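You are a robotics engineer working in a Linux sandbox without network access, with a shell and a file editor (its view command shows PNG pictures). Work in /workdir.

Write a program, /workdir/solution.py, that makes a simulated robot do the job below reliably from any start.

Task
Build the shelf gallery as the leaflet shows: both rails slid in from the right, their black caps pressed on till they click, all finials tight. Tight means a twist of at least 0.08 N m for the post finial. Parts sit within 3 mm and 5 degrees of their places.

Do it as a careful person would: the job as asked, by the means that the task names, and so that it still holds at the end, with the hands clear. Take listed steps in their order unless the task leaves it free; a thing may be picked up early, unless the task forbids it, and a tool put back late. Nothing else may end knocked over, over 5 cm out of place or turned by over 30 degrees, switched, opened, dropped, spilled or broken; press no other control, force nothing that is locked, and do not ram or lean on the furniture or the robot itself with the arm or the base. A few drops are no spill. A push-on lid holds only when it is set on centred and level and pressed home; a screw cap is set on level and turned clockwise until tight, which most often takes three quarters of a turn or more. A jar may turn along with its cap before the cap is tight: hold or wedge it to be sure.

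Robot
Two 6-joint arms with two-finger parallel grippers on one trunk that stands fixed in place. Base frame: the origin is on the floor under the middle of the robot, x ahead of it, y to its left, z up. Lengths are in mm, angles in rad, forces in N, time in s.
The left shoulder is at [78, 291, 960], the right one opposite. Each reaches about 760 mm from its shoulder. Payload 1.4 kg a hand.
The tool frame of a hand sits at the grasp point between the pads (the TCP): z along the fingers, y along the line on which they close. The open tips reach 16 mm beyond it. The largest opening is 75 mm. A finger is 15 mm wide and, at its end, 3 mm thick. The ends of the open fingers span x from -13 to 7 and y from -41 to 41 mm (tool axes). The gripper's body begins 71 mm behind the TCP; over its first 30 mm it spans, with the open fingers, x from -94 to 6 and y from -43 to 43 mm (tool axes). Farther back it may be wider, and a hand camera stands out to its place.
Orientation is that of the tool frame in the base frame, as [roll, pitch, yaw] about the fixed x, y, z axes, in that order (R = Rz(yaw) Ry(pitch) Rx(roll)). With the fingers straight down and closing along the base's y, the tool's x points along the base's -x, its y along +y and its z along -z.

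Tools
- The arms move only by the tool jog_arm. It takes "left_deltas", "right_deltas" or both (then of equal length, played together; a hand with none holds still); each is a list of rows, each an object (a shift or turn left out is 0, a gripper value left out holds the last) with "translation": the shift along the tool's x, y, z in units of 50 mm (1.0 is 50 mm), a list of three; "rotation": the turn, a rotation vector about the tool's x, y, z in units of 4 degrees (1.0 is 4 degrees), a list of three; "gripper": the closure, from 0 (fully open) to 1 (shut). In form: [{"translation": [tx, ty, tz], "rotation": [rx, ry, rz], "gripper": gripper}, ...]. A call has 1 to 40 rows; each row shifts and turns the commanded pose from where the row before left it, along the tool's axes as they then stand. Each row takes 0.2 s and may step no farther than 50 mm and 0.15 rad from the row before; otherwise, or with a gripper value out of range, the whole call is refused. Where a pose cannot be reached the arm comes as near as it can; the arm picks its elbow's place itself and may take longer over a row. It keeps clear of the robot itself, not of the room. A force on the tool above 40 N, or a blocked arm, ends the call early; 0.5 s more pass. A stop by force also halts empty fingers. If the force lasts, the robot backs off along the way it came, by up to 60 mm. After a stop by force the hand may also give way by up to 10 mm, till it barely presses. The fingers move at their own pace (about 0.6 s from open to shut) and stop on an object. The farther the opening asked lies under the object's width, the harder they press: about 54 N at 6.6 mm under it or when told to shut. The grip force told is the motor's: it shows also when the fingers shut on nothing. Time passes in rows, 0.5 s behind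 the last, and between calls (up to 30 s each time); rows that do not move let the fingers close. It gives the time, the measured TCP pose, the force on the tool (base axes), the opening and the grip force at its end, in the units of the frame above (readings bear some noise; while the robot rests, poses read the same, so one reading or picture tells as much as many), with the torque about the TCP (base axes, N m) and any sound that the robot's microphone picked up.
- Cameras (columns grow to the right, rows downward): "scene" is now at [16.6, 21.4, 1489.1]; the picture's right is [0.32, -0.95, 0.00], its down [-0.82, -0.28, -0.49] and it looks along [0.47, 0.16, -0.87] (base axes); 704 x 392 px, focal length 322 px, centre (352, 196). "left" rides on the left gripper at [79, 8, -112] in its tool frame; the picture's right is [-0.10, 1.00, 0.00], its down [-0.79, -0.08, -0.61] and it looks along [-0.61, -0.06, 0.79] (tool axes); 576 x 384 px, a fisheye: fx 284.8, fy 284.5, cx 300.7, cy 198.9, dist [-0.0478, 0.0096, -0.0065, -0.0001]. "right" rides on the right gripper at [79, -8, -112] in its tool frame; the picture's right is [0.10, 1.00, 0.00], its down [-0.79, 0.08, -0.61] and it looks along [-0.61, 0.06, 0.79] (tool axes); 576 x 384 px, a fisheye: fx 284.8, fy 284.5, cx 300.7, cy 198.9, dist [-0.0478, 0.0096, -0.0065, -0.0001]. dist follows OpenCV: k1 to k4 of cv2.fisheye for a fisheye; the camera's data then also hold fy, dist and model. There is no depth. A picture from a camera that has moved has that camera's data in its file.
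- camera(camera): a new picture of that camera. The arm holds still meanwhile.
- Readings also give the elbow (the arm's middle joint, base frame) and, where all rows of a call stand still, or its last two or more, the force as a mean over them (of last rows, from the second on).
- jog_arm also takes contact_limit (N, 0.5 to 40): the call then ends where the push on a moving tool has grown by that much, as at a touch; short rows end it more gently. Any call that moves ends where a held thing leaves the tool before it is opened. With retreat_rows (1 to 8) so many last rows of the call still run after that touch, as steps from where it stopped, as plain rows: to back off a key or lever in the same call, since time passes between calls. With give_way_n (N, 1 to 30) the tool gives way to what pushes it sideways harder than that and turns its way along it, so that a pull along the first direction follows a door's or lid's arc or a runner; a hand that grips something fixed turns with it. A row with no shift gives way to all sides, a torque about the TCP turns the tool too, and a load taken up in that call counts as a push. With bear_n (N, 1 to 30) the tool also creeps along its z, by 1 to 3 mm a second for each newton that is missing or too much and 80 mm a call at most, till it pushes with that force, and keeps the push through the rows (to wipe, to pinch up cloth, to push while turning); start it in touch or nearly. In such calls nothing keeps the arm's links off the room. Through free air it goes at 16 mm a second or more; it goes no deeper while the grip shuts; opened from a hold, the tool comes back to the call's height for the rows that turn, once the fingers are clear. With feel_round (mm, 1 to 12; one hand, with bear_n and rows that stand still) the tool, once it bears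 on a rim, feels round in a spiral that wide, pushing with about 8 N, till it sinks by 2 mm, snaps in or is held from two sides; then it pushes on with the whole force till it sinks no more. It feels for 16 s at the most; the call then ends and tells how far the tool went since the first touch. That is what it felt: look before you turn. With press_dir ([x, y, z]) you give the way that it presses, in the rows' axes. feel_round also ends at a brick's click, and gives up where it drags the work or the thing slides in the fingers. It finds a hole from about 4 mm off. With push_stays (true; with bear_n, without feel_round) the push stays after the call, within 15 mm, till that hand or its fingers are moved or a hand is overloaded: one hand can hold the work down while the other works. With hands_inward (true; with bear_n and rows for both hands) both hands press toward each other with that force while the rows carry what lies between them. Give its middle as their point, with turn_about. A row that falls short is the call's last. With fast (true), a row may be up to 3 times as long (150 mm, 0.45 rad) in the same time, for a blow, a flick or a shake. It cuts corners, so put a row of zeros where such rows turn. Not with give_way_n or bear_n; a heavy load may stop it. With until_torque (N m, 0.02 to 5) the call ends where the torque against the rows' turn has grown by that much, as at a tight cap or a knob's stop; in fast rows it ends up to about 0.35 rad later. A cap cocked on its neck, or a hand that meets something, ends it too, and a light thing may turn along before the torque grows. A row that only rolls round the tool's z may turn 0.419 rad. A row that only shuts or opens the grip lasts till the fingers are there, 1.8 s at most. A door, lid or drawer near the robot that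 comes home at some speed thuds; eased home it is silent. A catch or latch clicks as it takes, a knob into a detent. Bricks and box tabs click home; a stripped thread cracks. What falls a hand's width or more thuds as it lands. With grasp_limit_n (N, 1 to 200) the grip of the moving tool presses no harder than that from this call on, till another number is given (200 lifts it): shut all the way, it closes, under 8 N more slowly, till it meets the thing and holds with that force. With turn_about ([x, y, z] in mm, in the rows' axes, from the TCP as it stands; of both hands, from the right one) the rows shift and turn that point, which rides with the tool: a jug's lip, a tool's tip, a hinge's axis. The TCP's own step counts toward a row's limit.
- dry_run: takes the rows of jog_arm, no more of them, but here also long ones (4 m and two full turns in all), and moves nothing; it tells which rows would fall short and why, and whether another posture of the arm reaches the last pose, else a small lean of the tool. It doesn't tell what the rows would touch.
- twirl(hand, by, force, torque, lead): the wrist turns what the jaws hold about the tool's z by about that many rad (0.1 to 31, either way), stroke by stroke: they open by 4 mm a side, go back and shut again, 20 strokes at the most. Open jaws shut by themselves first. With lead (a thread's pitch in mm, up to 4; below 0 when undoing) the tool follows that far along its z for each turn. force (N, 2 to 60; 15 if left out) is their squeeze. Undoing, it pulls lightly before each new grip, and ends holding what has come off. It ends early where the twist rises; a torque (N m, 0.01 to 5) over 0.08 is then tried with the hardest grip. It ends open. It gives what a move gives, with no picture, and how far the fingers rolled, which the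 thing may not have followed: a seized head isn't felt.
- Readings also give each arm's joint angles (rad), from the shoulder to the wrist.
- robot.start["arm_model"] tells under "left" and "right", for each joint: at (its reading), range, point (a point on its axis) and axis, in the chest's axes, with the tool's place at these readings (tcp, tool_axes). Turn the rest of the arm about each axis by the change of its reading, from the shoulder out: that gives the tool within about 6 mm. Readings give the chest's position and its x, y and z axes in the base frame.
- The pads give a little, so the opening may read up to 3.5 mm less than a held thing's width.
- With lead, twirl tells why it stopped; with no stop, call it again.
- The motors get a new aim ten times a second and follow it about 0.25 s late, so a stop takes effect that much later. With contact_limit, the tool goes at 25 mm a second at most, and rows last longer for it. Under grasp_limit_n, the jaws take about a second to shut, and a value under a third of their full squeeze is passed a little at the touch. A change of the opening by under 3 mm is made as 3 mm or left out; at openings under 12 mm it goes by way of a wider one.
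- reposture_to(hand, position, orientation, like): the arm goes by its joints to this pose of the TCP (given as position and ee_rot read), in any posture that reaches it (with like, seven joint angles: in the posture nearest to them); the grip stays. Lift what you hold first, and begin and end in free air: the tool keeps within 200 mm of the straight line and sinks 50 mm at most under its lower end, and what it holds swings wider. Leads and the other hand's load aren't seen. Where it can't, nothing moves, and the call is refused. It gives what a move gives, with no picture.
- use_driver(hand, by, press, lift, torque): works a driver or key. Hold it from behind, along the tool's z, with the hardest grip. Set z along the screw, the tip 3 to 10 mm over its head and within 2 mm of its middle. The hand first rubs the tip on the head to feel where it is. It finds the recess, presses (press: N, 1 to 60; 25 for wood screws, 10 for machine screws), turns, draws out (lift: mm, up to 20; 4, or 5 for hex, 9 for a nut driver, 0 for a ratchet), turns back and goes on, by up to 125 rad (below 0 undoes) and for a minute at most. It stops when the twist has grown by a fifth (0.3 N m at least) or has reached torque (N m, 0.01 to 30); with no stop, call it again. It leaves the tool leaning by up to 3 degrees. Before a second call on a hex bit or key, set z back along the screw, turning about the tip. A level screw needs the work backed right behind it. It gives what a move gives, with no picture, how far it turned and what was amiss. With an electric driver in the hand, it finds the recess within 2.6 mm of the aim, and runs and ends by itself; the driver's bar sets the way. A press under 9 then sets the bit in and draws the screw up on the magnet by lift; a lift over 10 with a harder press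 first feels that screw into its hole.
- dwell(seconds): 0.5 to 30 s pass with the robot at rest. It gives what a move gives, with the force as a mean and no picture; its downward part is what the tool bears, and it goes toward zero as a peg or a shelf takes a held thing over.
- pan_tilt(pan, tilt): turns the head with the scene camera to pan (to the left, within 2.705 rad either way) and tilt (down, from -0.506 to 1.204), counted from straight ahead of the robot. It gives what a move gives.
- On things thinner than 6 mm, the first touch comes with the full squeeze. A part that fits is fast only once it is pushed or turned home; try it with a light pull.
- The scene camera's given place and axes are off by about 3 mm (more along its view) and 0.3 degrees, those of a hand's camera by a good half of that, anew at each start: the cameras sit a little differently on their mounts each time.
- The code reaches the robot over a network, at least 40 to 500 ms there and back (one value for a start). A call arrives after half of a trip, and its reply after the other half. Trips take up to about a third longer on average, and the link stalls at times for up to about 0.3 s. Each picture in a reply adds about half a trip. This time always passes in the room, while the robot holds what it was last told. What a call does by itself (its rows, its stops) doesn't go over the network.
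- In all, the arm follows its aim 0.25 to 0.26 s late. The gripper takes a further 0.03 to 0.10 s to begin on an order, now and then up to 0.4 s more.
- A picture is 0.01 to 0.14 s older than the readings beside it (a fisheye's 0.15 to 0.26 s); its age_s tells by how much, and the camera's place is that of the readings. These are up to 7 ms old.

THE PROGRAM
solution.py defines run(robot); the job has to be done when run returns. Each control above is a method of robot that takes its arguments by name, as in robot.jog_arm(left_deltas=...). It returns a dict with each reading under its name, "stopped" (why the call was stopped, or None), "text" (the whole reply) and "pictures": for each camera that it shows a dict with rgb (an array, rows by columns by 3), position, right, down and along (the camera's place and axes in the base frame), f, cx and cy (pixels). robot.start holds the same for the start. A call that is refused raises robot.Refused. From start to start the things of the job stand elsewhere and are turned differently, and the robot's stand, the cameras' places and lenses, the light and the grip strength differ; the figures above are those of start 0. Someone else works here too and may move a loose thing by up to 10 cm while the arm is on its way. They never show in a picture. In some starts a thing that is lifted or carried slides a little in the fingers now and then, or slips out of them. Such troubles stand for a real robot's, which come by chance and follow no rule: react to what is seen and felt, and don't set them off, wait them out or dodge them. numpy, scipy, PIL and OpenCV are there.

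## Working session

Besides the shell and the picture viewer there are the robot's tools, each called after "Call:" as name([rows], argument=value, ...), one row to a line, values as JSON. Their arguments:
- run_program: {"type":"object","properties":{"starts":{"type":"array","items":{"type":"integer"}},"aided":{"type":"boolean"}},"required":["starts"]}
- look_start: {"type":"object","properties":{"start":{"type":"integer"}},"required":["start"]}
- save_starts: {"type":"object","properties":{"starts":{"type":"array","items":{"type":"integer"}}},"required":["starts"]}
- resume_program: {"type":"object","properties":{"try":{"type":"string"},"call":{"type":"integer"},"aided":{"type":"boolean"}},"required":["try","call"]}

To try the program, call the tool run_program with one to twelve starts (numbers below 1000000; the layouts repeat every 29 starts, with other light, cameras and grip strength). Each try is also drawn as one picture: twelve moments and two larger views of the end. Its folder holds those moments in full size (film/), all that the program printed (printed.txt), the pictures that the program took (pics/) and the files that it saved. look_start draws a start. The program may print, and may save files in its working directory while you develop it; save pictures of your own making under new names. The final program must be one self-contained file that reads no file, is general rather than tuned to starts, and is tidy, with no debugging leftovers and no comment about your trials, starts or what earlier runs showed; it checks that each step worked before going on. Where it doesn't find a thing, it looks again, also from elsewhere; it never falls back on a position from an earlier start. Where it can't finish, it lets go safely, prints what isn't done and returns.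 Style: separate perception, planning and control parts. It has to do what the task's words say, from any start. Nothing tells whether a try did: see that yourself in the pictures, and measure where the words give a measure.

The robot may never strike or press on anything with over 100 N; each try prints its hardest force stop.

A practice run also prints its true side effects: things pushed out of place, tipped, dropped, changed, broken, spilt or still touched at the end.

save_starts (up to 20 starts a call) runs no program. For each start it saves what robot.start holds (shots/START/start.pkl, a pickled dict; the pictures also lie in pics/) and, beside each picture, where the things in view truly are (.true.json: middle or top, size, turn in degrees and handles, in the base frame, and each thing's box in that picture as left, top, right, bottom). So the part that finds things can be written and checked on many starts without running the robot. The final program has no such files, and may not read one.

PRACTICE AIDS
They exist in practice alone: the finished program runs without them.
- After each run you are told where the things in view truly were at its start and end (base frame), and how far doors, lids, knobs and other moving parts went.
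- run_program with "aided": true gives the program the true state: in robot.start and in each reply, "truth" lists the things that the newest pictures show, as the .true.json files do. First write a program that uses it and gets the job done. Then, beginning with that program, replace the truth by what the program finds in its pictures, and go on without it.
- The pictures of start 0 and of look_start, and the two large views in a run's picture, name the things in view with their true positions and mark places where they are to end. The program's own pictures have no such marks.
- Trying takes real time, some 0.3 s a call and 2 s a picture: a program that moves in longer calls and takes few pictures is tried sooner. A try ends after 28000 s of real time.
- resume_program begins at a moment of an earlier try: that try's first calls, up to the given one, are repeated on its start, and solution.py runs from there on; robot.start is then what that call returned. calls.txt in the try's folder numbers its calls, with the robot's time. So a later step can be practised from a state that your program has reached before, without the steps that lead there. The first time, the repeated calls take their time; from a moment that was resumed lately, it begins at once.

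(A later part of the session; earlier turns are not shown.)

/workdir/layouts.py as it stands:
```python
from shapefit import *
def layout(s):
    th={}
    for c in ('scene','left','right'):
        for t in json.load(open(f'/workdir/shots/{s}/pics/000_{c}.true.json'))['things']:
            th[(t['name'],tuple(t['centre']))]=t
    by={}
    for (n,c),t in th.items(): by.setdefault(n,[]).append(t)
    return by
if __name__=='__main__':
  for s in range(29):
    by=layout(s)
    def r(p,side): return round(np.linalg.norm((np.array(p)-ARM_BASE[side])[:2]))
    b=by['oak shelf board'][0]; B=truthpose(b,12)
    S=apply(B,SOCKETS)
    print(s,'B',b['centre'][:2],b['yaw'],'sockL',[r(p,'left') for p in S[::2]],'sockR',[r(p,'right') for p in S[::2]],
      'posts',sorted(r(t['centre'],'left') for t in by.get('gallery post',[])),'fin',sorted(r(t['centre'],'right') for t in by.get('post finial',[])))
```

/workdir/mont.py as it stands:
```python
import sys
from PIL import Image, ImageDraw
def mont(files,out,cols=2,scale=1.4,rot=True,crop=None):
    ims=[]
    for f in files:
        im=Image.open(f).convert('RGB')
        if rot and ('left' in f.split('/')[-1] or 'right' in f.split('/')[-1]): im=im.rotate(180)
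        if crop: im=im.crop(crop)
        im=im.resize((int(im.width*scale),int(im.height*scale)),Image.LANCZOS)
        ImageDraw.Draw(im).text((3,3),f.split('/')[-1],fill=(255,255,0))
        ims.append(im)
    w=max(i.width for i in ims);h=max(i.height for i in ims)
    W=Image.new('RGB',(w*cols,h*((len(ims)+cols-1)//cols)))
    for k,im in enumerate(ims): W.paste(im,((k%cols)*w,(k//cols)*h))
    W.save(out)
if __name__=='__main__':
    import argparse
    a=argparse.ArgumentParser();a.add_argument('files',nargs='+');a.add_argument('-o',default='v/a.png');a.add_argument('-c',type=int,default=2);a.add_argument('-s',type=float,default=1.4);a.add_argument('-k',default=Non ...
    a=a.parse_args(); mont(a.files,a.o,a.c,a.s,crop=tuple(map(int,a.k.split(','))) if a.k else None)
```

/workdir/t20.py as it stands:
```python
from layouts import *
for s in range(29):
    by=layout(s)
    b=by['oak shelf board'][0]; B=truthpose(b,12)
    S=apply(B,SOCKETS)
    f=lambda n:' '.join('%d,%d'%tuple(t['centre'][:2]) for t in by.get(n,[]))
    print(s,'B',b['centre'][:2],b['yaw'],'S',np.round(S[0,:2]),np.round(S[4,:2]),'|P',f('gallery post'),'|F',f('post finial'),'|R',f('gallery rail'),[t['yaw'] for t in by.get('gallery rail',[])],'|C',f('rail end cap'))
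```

View /workdir/runs/014_start27/film.png

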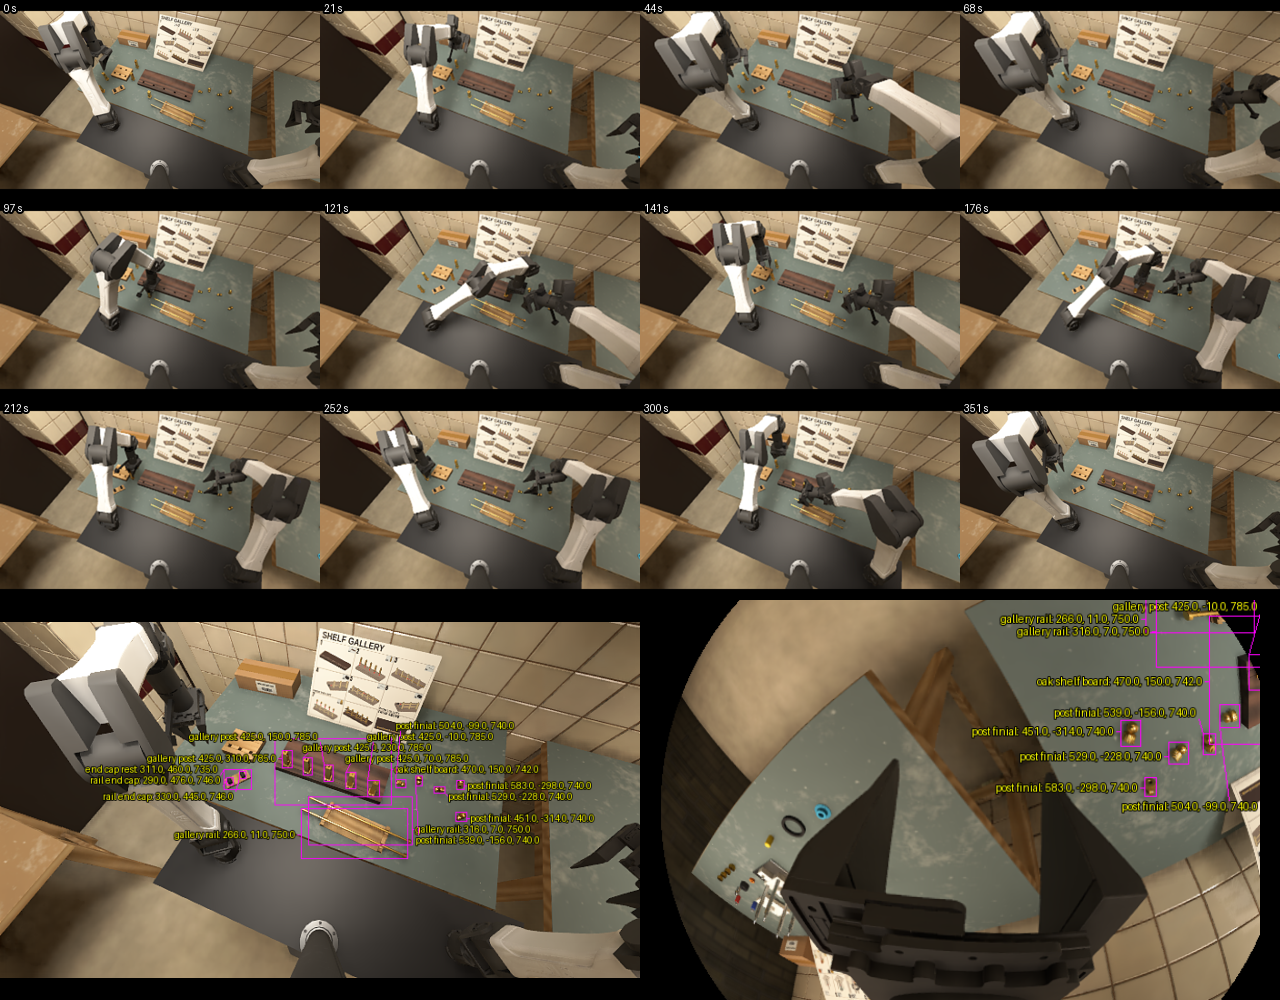

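```bash
cd /workdir && ls runs/014_start27 && python mont.py runs/014_start27/my_002* runs/014_start27/my_004* runs/014_start27/my_008* runs/014_start27/my_010* -o v/a.png -c 2 -s 1 && cat src/edges.py src/solid.py src/cam.py
```

```text
calls.txt
film
film.png
my_001_take_post.jpg
my_002_sight_held_post.jpg
my_003_take_post.jpg
my_004_sight_held_post.jpg
my_005_take_post.jpg
my_006_sight_held_post.jpg
my_007_take_post.jpg
my_008_sight_held_post.jpg
my_009_take_post.jpg
my_010_sight_held_post.jpg
pics
printed.txt
s0.pkl
s1.pkl
solution.py
sv_001.pkl
sv_002.pkl
sv_003.pkl
sv_004.pkl
sv_005.pkl
sv_006.pkl
sv_007.pkl
sv_008.pkl
sv_009.pkl
sv_010.pkl


# ----------------------------------------------------------------------------
# Perception: colour channels of a picture, and fitting shapes to its edges
# ----------------------------------------------------------------------------
def ramp(x, zero_at, one_at):
    return np.clip((x - zero_at) / (one_at - zero_at), 0, 1)


def closed(image, size):
    """The image with dips narrower than `size` pixels filled."""
    return cv2.morphologyEx(image, cv2.MORPH_CLOSE, np.ones((size, size), np.uint8))


class Picture:
    """A picture with one channel per material that is high on that material and low around it."""

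    def __init__(self, raw, table_tint=None):
        self.lens = Lens(raw)
        self.rgb = raw["rgb"].astype(np.float32)
        smooth = cv2.GaussianBlur(self.rgb, (0, 0), 0.6)
        log = np.log(smooth + 6)
        red, yellow = log[..., 0] - log[..., 1], log[..., 1] - log[..., 2]
        self.light = np.log(smooth.mean(2) + 6)
        self.tint, self.table_share = self._table_tint(red, yellow, self.light)
        if table_tint is not None and self.table_share < 0.08:
            self.tint = table_tint
        self.red, self.yellow = red - float(self.tint[0]), yellow - float(self.tint[1])
        self.brass = np.maximum(ramp(self.yellow - 2 * self.red, -0.25, -0.17) * ramp(self.yellow, 0.1, 0.25),
                                ramp(self.yellow, 0.5, 0.6))
        self.glare = ramp(smooth[..., 0], 200, 245) * ramp(smooth[..., 1], 170, 220) * closed(self.brass, 21)
        v, u = np.indices(red.shape)
        self.rim = (np.hypot(u - self.lens.centre[0], v - self.lens.centre[1]) > 0.99 * self.lens.f[0]).astype(np.uint8)
        self.blocked = self.rim.astype(np.float32)
        self.likeness = {}

    @staticmethod
    def _table_tint(red, yellow, light):
        """Log chroma of the blue-green table top: the least red of the picture's large areas."""
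        lit = light[::3, ::3] > math.log(45)
        u, v = (cv2.blur(c, (3, 3))[::3, ::3][lit] for c in (red, yellow))
        if len(u) < 100:
            return vec(-0.13, 0.03), 0.0
        near = np.abs(u - np.percentile(u, 4)) < 0.04
        tint = vec(np.median(u[near]), np.median(v[near]))
        return tint, near.sum() / lit.size * (tint[0] < 0)

    def looks_like(self, material):
        """Per pixel, from 0 to 1."""
        if material not in self.likeness:
            self.likeness[material] = self._likeness(material)
        return self.likeness[material]

    def _likeness(self, material):
        red, yellow = self.red, self.yellow
        if material == "brass":
            return np.maximum(self.brass, self.glare)
        if material == "wood":
            return ramp(red, 0.14, 0.22) * ramp(yellow - red, -0.14, -0.08) * ramp(yellow - 2 * red, -0.12, -0.2)
        if material == "board":
            return ramp(red - yellow, 0.09, 0.16) * ramp(red, 0.13, 0.2)
        if material == "table":
            return ramp(red, 0.085, 0.05) * ramp(yellow, 0.12, 0.07)
        dark = ramp(closed(self.light, 45) - self.light, 0.25, 0.55)
        return closed(dark * ramp(red, 0.02, 0.06) * ramp(red + yellow, 0.65, 0.45), 7)

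    def channel(self, material):
        if material == "brass":
            return np.maximum(np.minimum(self.yellow, 0.9), 0.7 * self.glare) / 0.25
        if material == "board":
            return np.minimum(self.red, 0.3) / 0.1
        if material == "wood":
            return np.minimum(self.red + self.yellow, 0.8) / 0.3
        return -self.light / 0.35


def read_along(image, uv):
    return cv2.remap(image, uv[..., 0].astype(np.float32), uv[..., 1].astype(np.float32), cv2.INTER_LINEAR,
                     borderMode=cv2.BORDER_REPLICATE)


class EdgeMatches:
    """Samples on a shape's visible edges, each with the picture's edges found along its normal."""

    CANDIDATES = 4

    def __init__(self, picture, shape, T, others, reach, spacing=4.0, creases=True):
        lens = self.lens = picture.lens
        eye = -T[:3, :3].T @ T[:3, 3]
        points, tangents, inward, kinds, weights = shape.edge_samples(eye, spacing / lens.f[0])
        rays = apply(T, points)
        uv = lens.project(rays)
        along = lens.project(rays + 0.2 * tangents @ T[:3, :3].T) - uv
        along /= np.maximum(np.linalg.norm(along, axis=1, keepdims=True), 1e-9)
        normals = along[:, ::-1] * vec(1, -1)
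        inward /= np.linalg.norm(inward, axis=1, keepdims=True)
        normals[np.einsum("ij,ij->i", lens.project(rays + 0.2 * inward @ T[:3, :3].T) - uv, normals) > 0] *= -1
        keep = (rays[:, 2] > 5) & (uv > 3).all(1) & (uv < vec(lens.width - 4, lens.height - 4)).all(1)
        if keep.any():
            keep &= read_along(picture.blocked, uv[:, None])[:, 0] < 0.01
        index = np.flatnonzero(keep)
        index = index[shape.entry(eye, points[index] - eye, -0.15) > 0.999]
        index = index[first_hit(others, rays[index], 0.3)[0] > 0.99]
        kin = [(shape, T)] + [body for body in others if body[0].material == shape.material]
        backed = first_hit(kin, lens.rays(uv[index] + 2.0 * normals[index]))[1] >= 0
        self.points, self.uv, self.normals, self.weights = points[index], uv[index], normals[index], weights[index]
        self.kinds = np.where(backed & (kinds[index] == OUTLINE), CREASE, kinds[index])
        self.weights = self.weights * vec(1.0, 0.35 * creases, 1.0, 0.5)[self.kinds]
        self.offsets = np.zeros((len(index), self.CANDIDATES))
        self.scores = np.zeros((len(index), self.CANDIDATES))
        if len(index):
            self._search(picture, shape.material, reach)

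    def _search(self, picture, material, reach):
        steps = np.arange(-reach - 3, reach + 3.01, 0.5)
        line = self.uv[:, None] + steps[None, :, None] * self.normals[:, None]
        side = self.normals[:, None, ::-1] * vec(1, -1)

        def profile(image):
            return (read_along(image, line - side) + read_along(image, line) + read_along(image, line + side)) / 3

        def drop(values):
            return (values[:, 0:-12] + values[:, 2:-10] - values[:, 10:-2] - values[:, 12:]) / 2

        rgb = profile(picture.rgb)
        slope = np.linalg.norm(rgb[:, 7:-3] - rgb[:, 3:-7], axis=2)
        left, here, right = slope[:, :-2], slope[:, 1:-1], slope[:, 2:]
        level = (rgb[:, 2:-10] + rgb[:, 10:-2]).mean(2) / 2
        strength = np.clip(here / (4 + 0.3 * level) - 0.25, 0, 1)
        score = strength.copy()
        outline, dark = self.kinds == OUTLINE, self.kinds == DARK_MARK
        score[outline] = (np.clip(drop(profile(picture.channel(material))) - 0.15, 0, 1) * np.sqrt(strength))[outline]
        score[dark] = np.clip(-drop(profile(picture.light)) / 0.6 - 0.2, 0, 1)[dark]
        score *= (here >= left) & (here > right) & (read_along(picture.blocked, line)[:, 6:-6] < 0.01)
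        best = np.argsort(-score, axis=1)[:, :self.CANDIDATES]
        rows = np.arange(len(score))[:, None]
        bend = np.minimum(left + right - 2 * here, -1e-6)
        shift = np.clip(0.5 * (left - right) / bend, -0.5, 0.5)
        self.offsets = steps[6:-6][best] + 0.5 * shift[rows, best]
        self.scores = score[rows, best]

    def moved(self, T):
        """How far (px) each sample has moved along its normal with the shape at pose T."""
        return np.einsum("ij,ij->i", self.lens.project(apply(T, self.points)) - self.uv, self.normals)

    def pull(self, moved, sigma):
        """Offset that each sample is drawn to, and the support (0 to 1) that it has there."""
        like = self.scores * np.exp(-0.5 * ((self.offsets - moved[:, None]) / sigma) ** 2)
        sharp = like ** 2
        return (sharp * self.offsets).sum(1) / (sharp.sum(1) + 1e-12), like.max(1, initial=0)


class Sighting:
    """A shape in a picture. For the fit's parameters, `place` gives its pose in camera axes and `others`
    the bodies that may hide it."""

    def __init__(self, picture, shape, place, others=lambda x: [], creases=True):
        self.picture, self.shape, self.place, self.others, self.creases = picture, shape, place, others, creases


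class Fit:
    """Parameters (zero-mean, with prior covariance) that lay the sightings' edges on the pictures'."""

    EDGE_NOISE = 1.2

    def __init__(self, sightings, prior, start=None, reaches=(8, 4, 2.5), spacing=4.0):
        prior = np.asarray(prior, float)
        prior = np.diag(prior ** 2) if prior.ndim == 1 else prior
        self.prior_info = np.linalg.inv(prior)
        self.steps = np.minimum(np.sqrt(np.diag(prior)) * 1e-3, 1e-3)
        self.x = np.zeros(len(prior)) if start is None else np.array(start, float)
        self.sightings = sightings
        for reach in reaches:
            self.matches = [EdgeMatches(s.picture, s.shape, s.place(self.x), s.others(self.x), reach, spacing, s.creases)
                            for s in sightings]
            self._settle([max(reach * k, 0.8) for k in (0.7, 0.5, 0.35, 0.25, 0.25)])
        self.support, self.extent = [], []
        for s, m in zip(sightings, self.matches):
            self.support.append(m.pull(m.moved(s.place(self.x)), 1.0)[1] @ m.weights)
            self.extent.append(m.weights.sum())
        self.share = sum(self.support) / max(sum(self.extent), 1e-6)
        self.covariance = np.linalg.inv(self.info + self.prior_info)
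        self.surprise = self.x @ self.prior_info @ self.x

    def _settle(self, sigmas):
        origin = self.x.copy()
        moved, slopes = [], []
        for s, m in zip(self.sightings, self.matches):
            T = s.place(origin)
            moved.append(m.moved(T))
            slope = np.zeros((len(m.points), len(origin)))
            for k, h in enumerate(self.steps):
                nudged = origin.copy()
                nudged[k] += h
                N = s.place(nudged)
                if not np.array_equal(N, T):
                    slope[:, k] = (m.moved(N) - moved[-1]) / h
            slopes.append(slope)
        for sigma in sigmas:
            self.info, gradient = np.zeros_like(self.prior_info), -self.prior_info @ self.x
            for m, base, slope in zip(self.matches, moved, slopes):
                now = base + slope @ (self.x - origin)
                target, support = m.pull(now, sigma)
                w = m.weights * support / (support + 0.25) / max(self.EDGE_NOISE, sigma) ** 2
                self.info += (slope * w[:, None]).T @ slope
                gradient += slope.T @ (w * (target - now))
            self.x = self.x + np.linalg.solve(self.info + self.prior_info, gradient)


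# ----------------------------------------------------------------------------
# Perception: shapes made of convex solids, and the edges they show to a camera
# ----------------------------------------------------------------------------
class Solid:
    """Convex hull of some points, with its face planes and edges."""

    def __init__(self, points):
        points = np.asarray(points, float)
        hull = ConvexHull(points)
        self.corners = points[hull.vertices]
        self.planes = hull.equations[np.unique(hull.equations.round(4), axis=0, return_index=True)[1]]
        self.middle = (points.min(0) + points.max(0)) / 2
        self.radius = np.linalg.norm(points - self.middle, axis=1).max()
        normals, edges = hull.equations[:, :3], []
        for i, (simplex, neighbours) in enumerate(zip(hull.simplices, hull.neighbors)):
            for k, j in enumerate(neighbours):
                if j > i and normals[i] @ normals[j] < 0.99999:
                    a, b = np.delete(simplex, k)
                    edges.append((points[a], points[b], normals[i], normals[j]))
        self.edges = np.array(edges)
        self.slices = self._slices(points)

    def _slices(self, points):
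        """Corners of short pieces of the solid, each of which a fisheye shows as nearly convex."""
        axis = np.ptp(points, axis=0).argmax()
        a, b = self.edges[:, 0], self.edges[:, 1]
        cuts = np.linspace(points[:, axis].min(), points[:, axis].max(), int(np.ptp(points[:, axis]) / 45) + 2)
        slices = []
        for low, high in zip(cuts, cuts[1:]):
            inside = (np.maximum(a, b)[:, axis] >= low) & (np.minimum(a, b)[:, axis] <= high)
            run = (b - a)[inside]
            t0, t1 = (np.clip((c - a[inside, axis]) / (run[:, axis] + 1e-9), 0, 1) for c in (low, high))
            steps = np.linspace(0, 1, 4 if len(a) < 40 else 2)[:, None]
            t = np.where(np.abs(run[:, axis]) < 1e-6, steps, t0 + steps * (t1 - t0))
            slices.append(np.unique((a[inside] + t[..., None] * run).reshape(-1, 3).round(3), axis=0))
        return slices

    def entry(self, eye, rays, grow=0.0):
        """Ray parameter at which each ray from `eye` enters the solid (inf where it misses)."""
        out = np.full(len(rays), np.inf)
        to_middle = self.middle - eye
        along = rays @ to_middle / np.linalg.norm(rays, axis=1)
        near = np.flatnonzero(to_middle @ to_middle - along ** 2 < (self.radius + 2 * abs(grow)) ** 2)
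        if len(near):
            height = self.planes[:, :3] @ eye + self.planes[:, 3] - grow
            rate = rays[near] @ self.planes[:, :3].T
            t = -height / np.where(np.abs(rate) < 1e-9, 1e-9, rate)
            first = np.where(rate <= -1e-9, t, -np.inf).max(1)
            last = np.where(rate > -1e-9, t, np.inf).min(1)
            out[near] = np.where((first < last) & (last > 0), first, np.inf)
        return out

    def distance(self, points):
        """Lower bound of the points' distance from the solid; negative inside."""
        return (points @ self.planes[:, :3].T + self.planes[:, 3]).max(-1)


def box(x, y, z):
    return Solid([(a, b, c) for a in x for b in y for c in z])


def square_bar(side, z0, z1):
    return box((-side / 2, side / 2), (-side / 2, side / 2), (z0, z1))


def ring(radius, z, count=24):
    a = (np.arange(count) + 0.5) * 2 * math.pi / count
    return np.column_stack([radius * np.cos(a), radius * np.sin(a), np.full(count, z)])


def turned(*profile, count=24):
    """Solid of revolution about z from (radius, z) pairs."""
    return Solid(np.vstack([ring(r * (1 + 3.3 / count ** 2), z, count) for r, z in profile]))


def ball(radius, z):
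    return turned(*[(radius * math.sin(a), z - radius * math.cos(a)) for a in np.linspace(0.15, math.pi - 0.15, 12)])


OUTLINE, CREASE, DARK_MARK, ANY_MARK = range(4)


class Shape:
    """Solids of one material, and marks: closed lines (points, face normal, kind) on their faces."""

    def __init__(self, material, solids, marks=()):
        self.material, self.solids = material, solids
        self.edges = np.vstack([s.edges for s in solids])
        self.inner = np.vstack([np.tile(s.corners.mean(0), (len(s.edges), 1)) for s in solids])
        self.sharp = np.einsum("ij,ij->i", self.edges[:, 2], self.edges[:, 3]) < 0.5
        self.kinds = np.full(len(self.edges), CREASE)
        for points, normal, kind in marks:
            n = len(points)
            normals = np.tile(normal, (n, 1))
            self.edges = np.vstack([self.edges, np.stack([points, np.roll(points, 1, 0), normals, normals], 1)])
            self.inner = np.vstack([self.inner, np.tile(points.mean(0), (n, 1))])
            self.sharp = np.concatenate([self.sharp, np.ones(n, bool)])
            self.kinds = np.concatenate([self.kinds, np.full(n, kind)])
        self.corners = np.vstack([s.corners for s in solids])
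        self.middle = (self.corners.min(0) + self.corners.max(0)) / 2
        self.radius = np.linalg.norm(self.corners - self.middle, axis=1).max()

    def entry(self, eye, rays, grow=0.0):
        return np.min([s.entry(eye, rays, grow) for s in self.solids], axis=0)

    def distance(self, points):
        return np.min([s.distance(points) for s in self.solids], axis=0)

    def edge_samples(self, eye, spacing):
        """Points, tangents, inward directions, kinds and weights of the edges facing `eye`.

        `spacing` is the angle between samples as the eye sees them."""
        a, b, n1, n2 = (self.edges[:, k] for k in range(4))
        sight = eye - (a + b) / 2
        reach = np.linalg.norm(sight, axis=1)
        f1, f2 = np.einsum("ij,ij->i", sight, n1) / reach, np.einsum("ij,ij->i", sight, n2) / reach
        outline = (f1 > 0) != (f2 > 0)
        keep = np.flatnonzero(outline | (self.sharp & (np.minimum(f1, f2) > 0.12)))
        span = np.linalg.norm(np.cross((b - a)[keep], sight[keep]), axis=1) / reach[keep] ** 2 / spacing
        count = np.clip(np.round(span).astype(int), 1, 120)
        index = np.repeat(keep, count)
        t = (np.arange(len(index)) - np.repeat(np.cumsum(count) - count, count) + 0.5) / np.repeat(count, count)
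        tangents = (b - a)[index]
        points = a[index] + t[:, None] * tangents
        kinds = np.where(outline[index], OUTLINE, self.kinds[index])
        weights = np.minimum(np.repeat(span / count, count), 1.0)
        tangents = tangents / np.linalg.norm(tangents, axis=1, keepdims=True)
        return points, tangents, self.inner[index] - points, kinds, weights


def first_hit(bodies, rays, grow=0.0):
    """Nearest entry of camera rays into any of the (shape, pose in camera axes) bodies, and its index."""
    best, which = np.full(len(rays), np.inf), np.full(len(rays), -1)
    length = np.linalg.norm(rays, axis=1)
    for k, (shape, T) in enumerate(bodies):
        middle = apply(T, shape.middle)
        near = np.flatnonzero(middle @ middle - (rays @ middle / length) ** 2 < (shape.radius + 2 * abs(grow)) ** 2)
        if len(near):
            t = shape.entry(-T[:3, :3].T @ T[:3, 3], rays[near] @ T[:3, :3], grow)
            closer = t < best[near]
            best[near[closer]], which[near[closer]] = t[closer], k
    return best, which


# ----------------------------------------------------------------------------
# Perception: camera model
# ----------------------------------------------------------------------------
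class Lens:
    """Pinhole or fisheye projection between camera axes (right, down, along) and pixels."""

    def __init__(self, picture):
        self.f = vec(picture["f"], picture.get("fy", picture["f"]))
        self.centre = vec(picture["cx"], picture["cy"]) - 0.5
        self.dist = np.asarray(picture["dist"], float) if picture.get("model") == "fisheye" else None
        self.height, self.width = picture["rgb"].shape[:2]

    def _bend(self, theta):
        t = theta * theta
        k = self.dist
        return theta * (1 + t * (k[0] + t * (k[1] + t * (k[2] + t * k[3]))))

    def project(self, p):
        if self.dist is None:
            return p[..., :2] / np.maximum(p[..., 2:], 1e-3) * self.f + self.centre
        r = np.maximum(np.hypot(p[..., 0], p[..., 1]), 1e-9)
        theta = np.arctan2(r, p[..., 2])
        radius = self._bend(np.minimum(theta, 1.3)) + np.maximum(theta - 1.3, 0)
        return p[..., :2] * (radius / r)[..., None] * self.f + self.centre

    def rays(self, uv):
        m = (np.asarray(uv, float) - self.centre) / self.f
        if self.dist is None:
            d = np.concatenate([m, np.ones(m.shape[:-1] + (1,))], -1)
            return d / np.linalg.norm(d, axis=-1, keepdims=True)
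        r = np.maximum(np.linalg.norm(m, axis=-1), 1e-9)
        table = np.linspace(0, 1.4, 700)
        theta = np.interp(r, self._bend(table), table)
        return np.concatenate([m * (np.sin(theta) / r)[..., None], np.cos(theta)[..., None]], -1)
```

View /workdir/v/a.png

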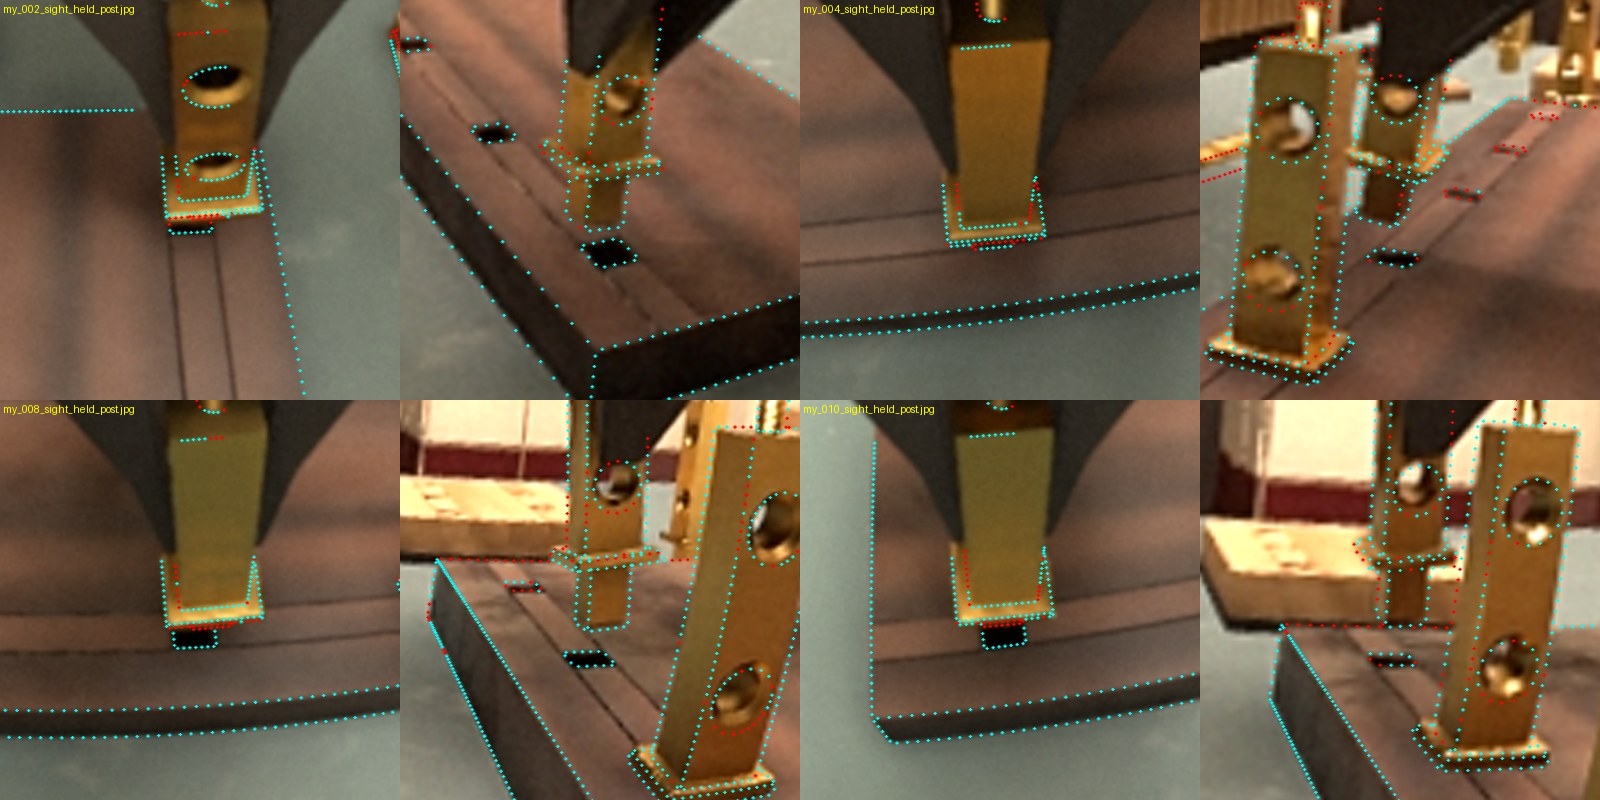

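```bash
cd /workdir && python t20.py | head -80; cat wl.py t24.py
```

```text
0 B [568.0, 107.0] -100.0 S [551. 272.] [496. -43.] |P 630,388 767,388 359,424 467,518 519,359 |F 482,-187 525,-151 564,-239 686,-158 570,-313 |R 358,-45 408,-44 [-179.0, -179.0] |C 365,221 414,209
1 B [526.0, 192.0] -79.0 S [451. 340.] [512.  26.] |P 374,391 349,336 255,207 354,452 270,470 |F 431,-90 483,-140 387,-192 589,-124 690,-74 |R 319,108 368,102 [174.0, 174.0] |C 266,392 315,397
2 B [496.0, 101.0] -88.0 S [445. 259.] [457. -60.] |P 627,537 315,470 681,294 614,240 372,545 |F 458,-147 410,-274 515,-266 619,-62 553,-326 |R 311,53 361,52 [178.0, 178.0] |C 328,363 377,352
3 B [509.0, 91.0] 108.0 S [601. -47.] [502. 257.] |P 470,643 674,308 589,554 530,552 659,465 |F 360,-185 348,-278 370,-336 463,-264 439,-304 |R 267,30 316,37 [-172.0, -172.0] |C 270,354 317,372
4 B [503.0, 129.0] -68.0 S [401. 260.] [521. -36.] |P 554,485 609,413 432,640 539,435 256,262 |F 488,-143 439,-254 506,-337 689,-80 604,-114 |R 271,28 321,26 [177.0, 177.0] |C 326,393 375,385
5 B [557.0, 171.0] 109.0 S [652.  34.] [547. 337.] |P 316,336 320,255 371,491 541,655 663,605 |F 514,-79 508,-197 374,-226 604,-123 722,-226 |R 323,-1 372,4 [-174.0, -174.0] |C 346,419 396,419
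6 B [415.0, 81.0] -81.0 S [346. 232.] [396. -84.] |P 201,241 217,476 380,387 498,326 264,273 |F 308,-178 405,-266 423,-200 652,-156 607,-280 |R 210,24 260,23 [179.0, 179.0] |C 210,405 254,382
7 B [479.0, 65.0] -83.0 S [415. 218.] [454. -99.] |P 239,232 571,388 327,203 634,495 502,363 |F 390,-232 323,-286 532,-393 565,-215 465,-228 |R 267,-32 317,-32 [180.0, 180.0] |C 265,293 315,294
8 B [443.0, 186.0] -88.0 S [392. 344.] [404.  25.] |P 546,429 581,283 344,618 566,355 314,330 |F 530,-54 533,-131 537,-246 713,-135 533,-194 |R 245,117 295,117 [180.0, 180.0] |C 294,503 340,520
9 B [535.0, 55.0] 82.0 S [ 557. -110.] [602. 207.] |P 490,293 365,512 743,321 393,364 400,244 |F 619,-223 554,-247 520,-343 658,-320 541,-410 |R 313,-35 363,-28 [-172.0, -172.0] |C 293,243 342,250
10 B [446.0, 73.0] -87.0 S [393. 230.] [409. -89.] |P 622,330 265,260 620,468 208,305 557,317 |F 409,-251 375,-213 344,-264 524,-195 606,-267 |R 224,35 274,36 [-180.0, -180.0] |C 299,323 349,320
11 B [598.0, 50.0] -88.0 S [547. 208.] [ 559. -111.] |P 500,307 555,295 451,434 460,247 382,427 |F 549,-239 552,-389 660,-444 611,-231 686,-233 |R 410,-49 460,-44 [-174.0, -174.0] |C 364,322 414,330
12 B [408.0, 150.0] -91.0 S [366. 311.] [360.  -9.] |P 243,520 603,344 348,604 266,326 203,328 |F 456,-142 418,-278 500,-365 693,-103 595,-129 |R 224,106 274,103 [176.0, 176.0] |C 219,440 269,433
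13 B [566.0, 155.0] -91.0 S [524. 316.] [518.  -4.] |P 561,391 378,481 382,273 456,245 692,243 |F 683,-116 424,-212 520,-366 684,-179 768,-297 |R 343,46 393,47 [-180.0, -180.0] |C 399,335 448,344
14 B [480.0, 5.0] -84.0 S [419. 159.] [ 452. -159.] |P 637,368 602,250 298,200 404,287 338,486 |F 502,-282 401,-255 457,-321 569,-245 578,-430 |R 253,-44 303,-49 [175.0, 175.0] |C 267,277 314,260
15 B [499.0, 213.0] -87.0 S [446. 370.] [462.  51.] |P 604,462 554,458 374,390 627,298 445,680 |F 503,-27 424,-118 501,-217 649,-84 652,-154 |R 314,133 364,128 [175.0, 175.0] |C 310,493 356,474
16 B [494.0, 9.0] -91.0 S [452. 170.] [ 446. -150.] |P 462,259 332,312 393,479 683,207 675,121 |F 429,-245 538,-270 375,-284 643,-163 671,-299 |R 322,3 371,-2 [174.0, 174.0] |C 296,229 345,240
17 B [537.0, 221.0] -102.0 S [526. 387.] [460.  74.] |P 665,574 368,340 604,513 333,625 313,501 |F 454,-30 556,-116 523,-197 584,-24 625,-171 |R 329,59 379,61 [-178.0, -178.0] |C 298,402 344,423
18 B [499.0, 145.0] 89.0 S [541. -16.] [547. 304.] |P 567,558 638,216 573,412 319,228 323,466 |F 630,-83 402,-312 499,-347 693,-148 579,-138 |R 317,-47 366,-55 [171.0, 171.0] |C 330,320 377,336
19 B [468.0, 3.0] -94.0 S [434. 166.] [ 412. -153.] |P 274,427 452,512 566,281 322,428 498,260 |F 412,-280 331,-283 430,-416 556,-238 699,-268 |R 245,-2 295,-1 [-179.0, -179.0] |C 289,336 339,339
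20 B [552.0, 139.0] -88.0 S [501. 297.] [513. -22.] |P 466,606 306,254 417,496 428,331 675,343 |F 490,-133 539,-180 513,-327 646,-165 718,-252 |R 329,29 378,25 [175.0, 175.0] |C 359,440 409,441
21 B [570.0, 116.0] -84.0 S [509. 270.] [542. -48.] |P 445,237 597,430 362,224 378,411 305,192 |F 454,-69 455,-234 562,-128 623,-203 469,-169 |R 342,-37 392,-38 [179.0, 179.0] |C 388,297 434,315
22 B [574.0, 31.0] 105.0 S [ 659. -112.] [576. 197.] |P 290,211 298,468 400,472 435,358 365,218 |F 432,-222 492,-265 603,-285 510,-213 472,-382 |R 313,-44 363,-47 [176.0, 176.0] |C 331,286 381,292
23 B [663.0, 77.0] -106.0 S [664. 243.] [576. -64.] |P 556,334 813,432 439,289 576,545 477,431 |F 450,-222 522,-204 501,-286 570,-270 581,-359 |R 426,33 474,21 [166.0, 166.0] |C 400,347 445,369
24 B [482.0, 73.0] -100.0 S [465. 238.] [410. -77.] |P 463,334 305,228 602,369 416,317 571,557 |F 504,-205 350,-295 600,-396 577,-258 666,-278 |R 274,-61 324,-64 [177.0, 177.0] |C 270,372 316,391
25 B [556.0, 264.0] 101.0 S [631. 116.] [570. 430.] |P 379,594 511,707 692,505 339,318 379,521 |F 489,-88 453,-143 489,-202 492,8 571,-40 |R 350,103 400,104 [-179.0, -179.0] |C 349,419 396,438
26 B [525.0, 183.0] -91.0 S [483. 344.] [477.  24.] |P 602,549 494,439 634,247 280,340 411,275 |F 483,-64 587,-188 440,-190 633,19 633,-120 |R 314,63 364,65 [-178.0, -178.0] |C 294,405 344,400
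27 B [470.0, 150.0] -90.0 S [425. 310.] [425. -10.] |P 254,548 354,579 541,419 335,222 426,397 |F 504,-99 529,-228 451,-314 539,-156 583,-298 |R 266,11 316,7 [175.0, 175.0] |C 290,476 330,445
28 B [511.0, 109.0] 92.0 S [562. -49.] [550. 270.] |P 552,608 341,250 625,342 290,220 313,484 |F 428,-170 578,-194 341,-288 649,-279 485,-347 |R 292,-44 342,-40 [-175.0, -175.0] |C 260,354 306,373
from layouts import *
class FlatClutter:
    def __init__(s,x): s.x=x
    def height(s,xy): return TABLE_Z+np.clip((xy[...,0]-s.x)*1.4,0,270)*(np.abs(xy[...,1]-s.y)<230)
KINDS={'oak shelf board':(BOARD,12),'post holder':(HOLDER,12),'rail rest':(RAIL_REST,10),'end cap rest':(CAP_REST,5),'gallery rail':(RAIL,181.5),'gallery post':(POST,48),'post finial':(FINIAL,16),'rail end cap':(CAP,12)}
def world(s):
    by=layout(s); things=[]
    for n,(kind,z) in KINDS.items():
        for t in by.get(n,[]):
            T=truthpose(t,z); st=kind.stances[0]
            if kind.top is None:
                ly=abs(T[2,2])<0.5; st=[x for x in kind.stances if (x.name=='upright')!=ly][0]
                if ly: T[:3,:3]=rot_z(math.atan2(T[1,2],T[0,2]))@rot_y(math.acos(T[2,2]))
            things.append(Thing(kind,T,st))
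    B=things[0].pose; c=FlatClutter(apply(B,BOARD_SHAPE.corners)[:,0].max()+10); c.y=B[1,3]
    front=min(t.middle[0] for t in things)-45
    return things,c,(vec(front-15,-600),vec(front+715,700))
from wl import *
import time
M={k:ArmModel(k) for k in ('left','right')}
def desc(T):
    z=T[:3,2]; x=T[:3,0]; lean=math.degrees(math.acos(-z[2])); return '%s%.0f'%('+' if x[2]<=0.01 else '-',lean)
for s in map(int,sys.argv[1].split(',')):
    things,cl,area=world(s); B=things[0].pose; line=f'{s}:'; t0=time.time()
    order=sorted(range(5),key=lambda k:apply(B,SOCKETS[k])[1])
    def chain(th,goalposes,line):
        for n in range(4):
            rooms={k:Room(M[k],[t for t in things if t is not th],cl) for k in M}
            gc={k:rate_grasps(rooms[k],GRASPS[th.kind],goalposes) for k in M}
            h=plan_hop(rooms,th,gc,lambda:resting_places(th,things,cl,area))
            if h is None: line+=' NONE(%d,%d)'%tuple(th.middle[:2]); break
            line+=(' ' if n==0 else '>')+h.side[0]+desc(th.pose@h.grasp)+('(%.0f)'%h.cost if n==0 else '')
            if h.target is None: break
            th.pose=h.target; th.stance=h.stance; line+=h.stance.name[0]
        th.pose=goalposes[0]; return line
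    posts=sorted([t for t in things if t.kind is POST],key=lambda t:np.linalg.norm(t.middle-ARM_BASE['left']))
    for k,th in zip(order,posts): line=chain(th,[B@pose(p=SOCKETS[k]-UP*TENON)],line)
    line+=' |R'
    for h,th in zip(POST_HOLES,[t for t in things if t.kind is RAIL]):
        T=B@pose(rot_y(-math.pi/2),vec(176,-45,24-TENON+h)); line=chain(th,[shifted(T,B[:3,0]*365),shifted(T,B[:3,0]*200)],line); th.pose=T
    line+=' |C'
    for h,th in zip(POST_HOLES,[t for t in things if t.kind is CAP]):
        T=B@pose(rot_y(-math.pi/2),vec(-170,-45,24-TENON+h)); line=chain(th,[shifted(T,-B[:3,0]*25),shifted(T,-B[:3,0]*14)],line); th.pose=T
    line+=' |F'
    fins=sorted([t for t in things if t.kind is FINIAL],key=lambda t:np.linalg.norm(t.middle-ARM_BASE['right']))
    for k,th in zip(order,fins): line=chain(th,[B@pose(p=SOCKETS[k]+UP*(STUD_TOP-TENON))],line)
    print(line,'%.0fs'%(time.time()-t0),flush=True)
```

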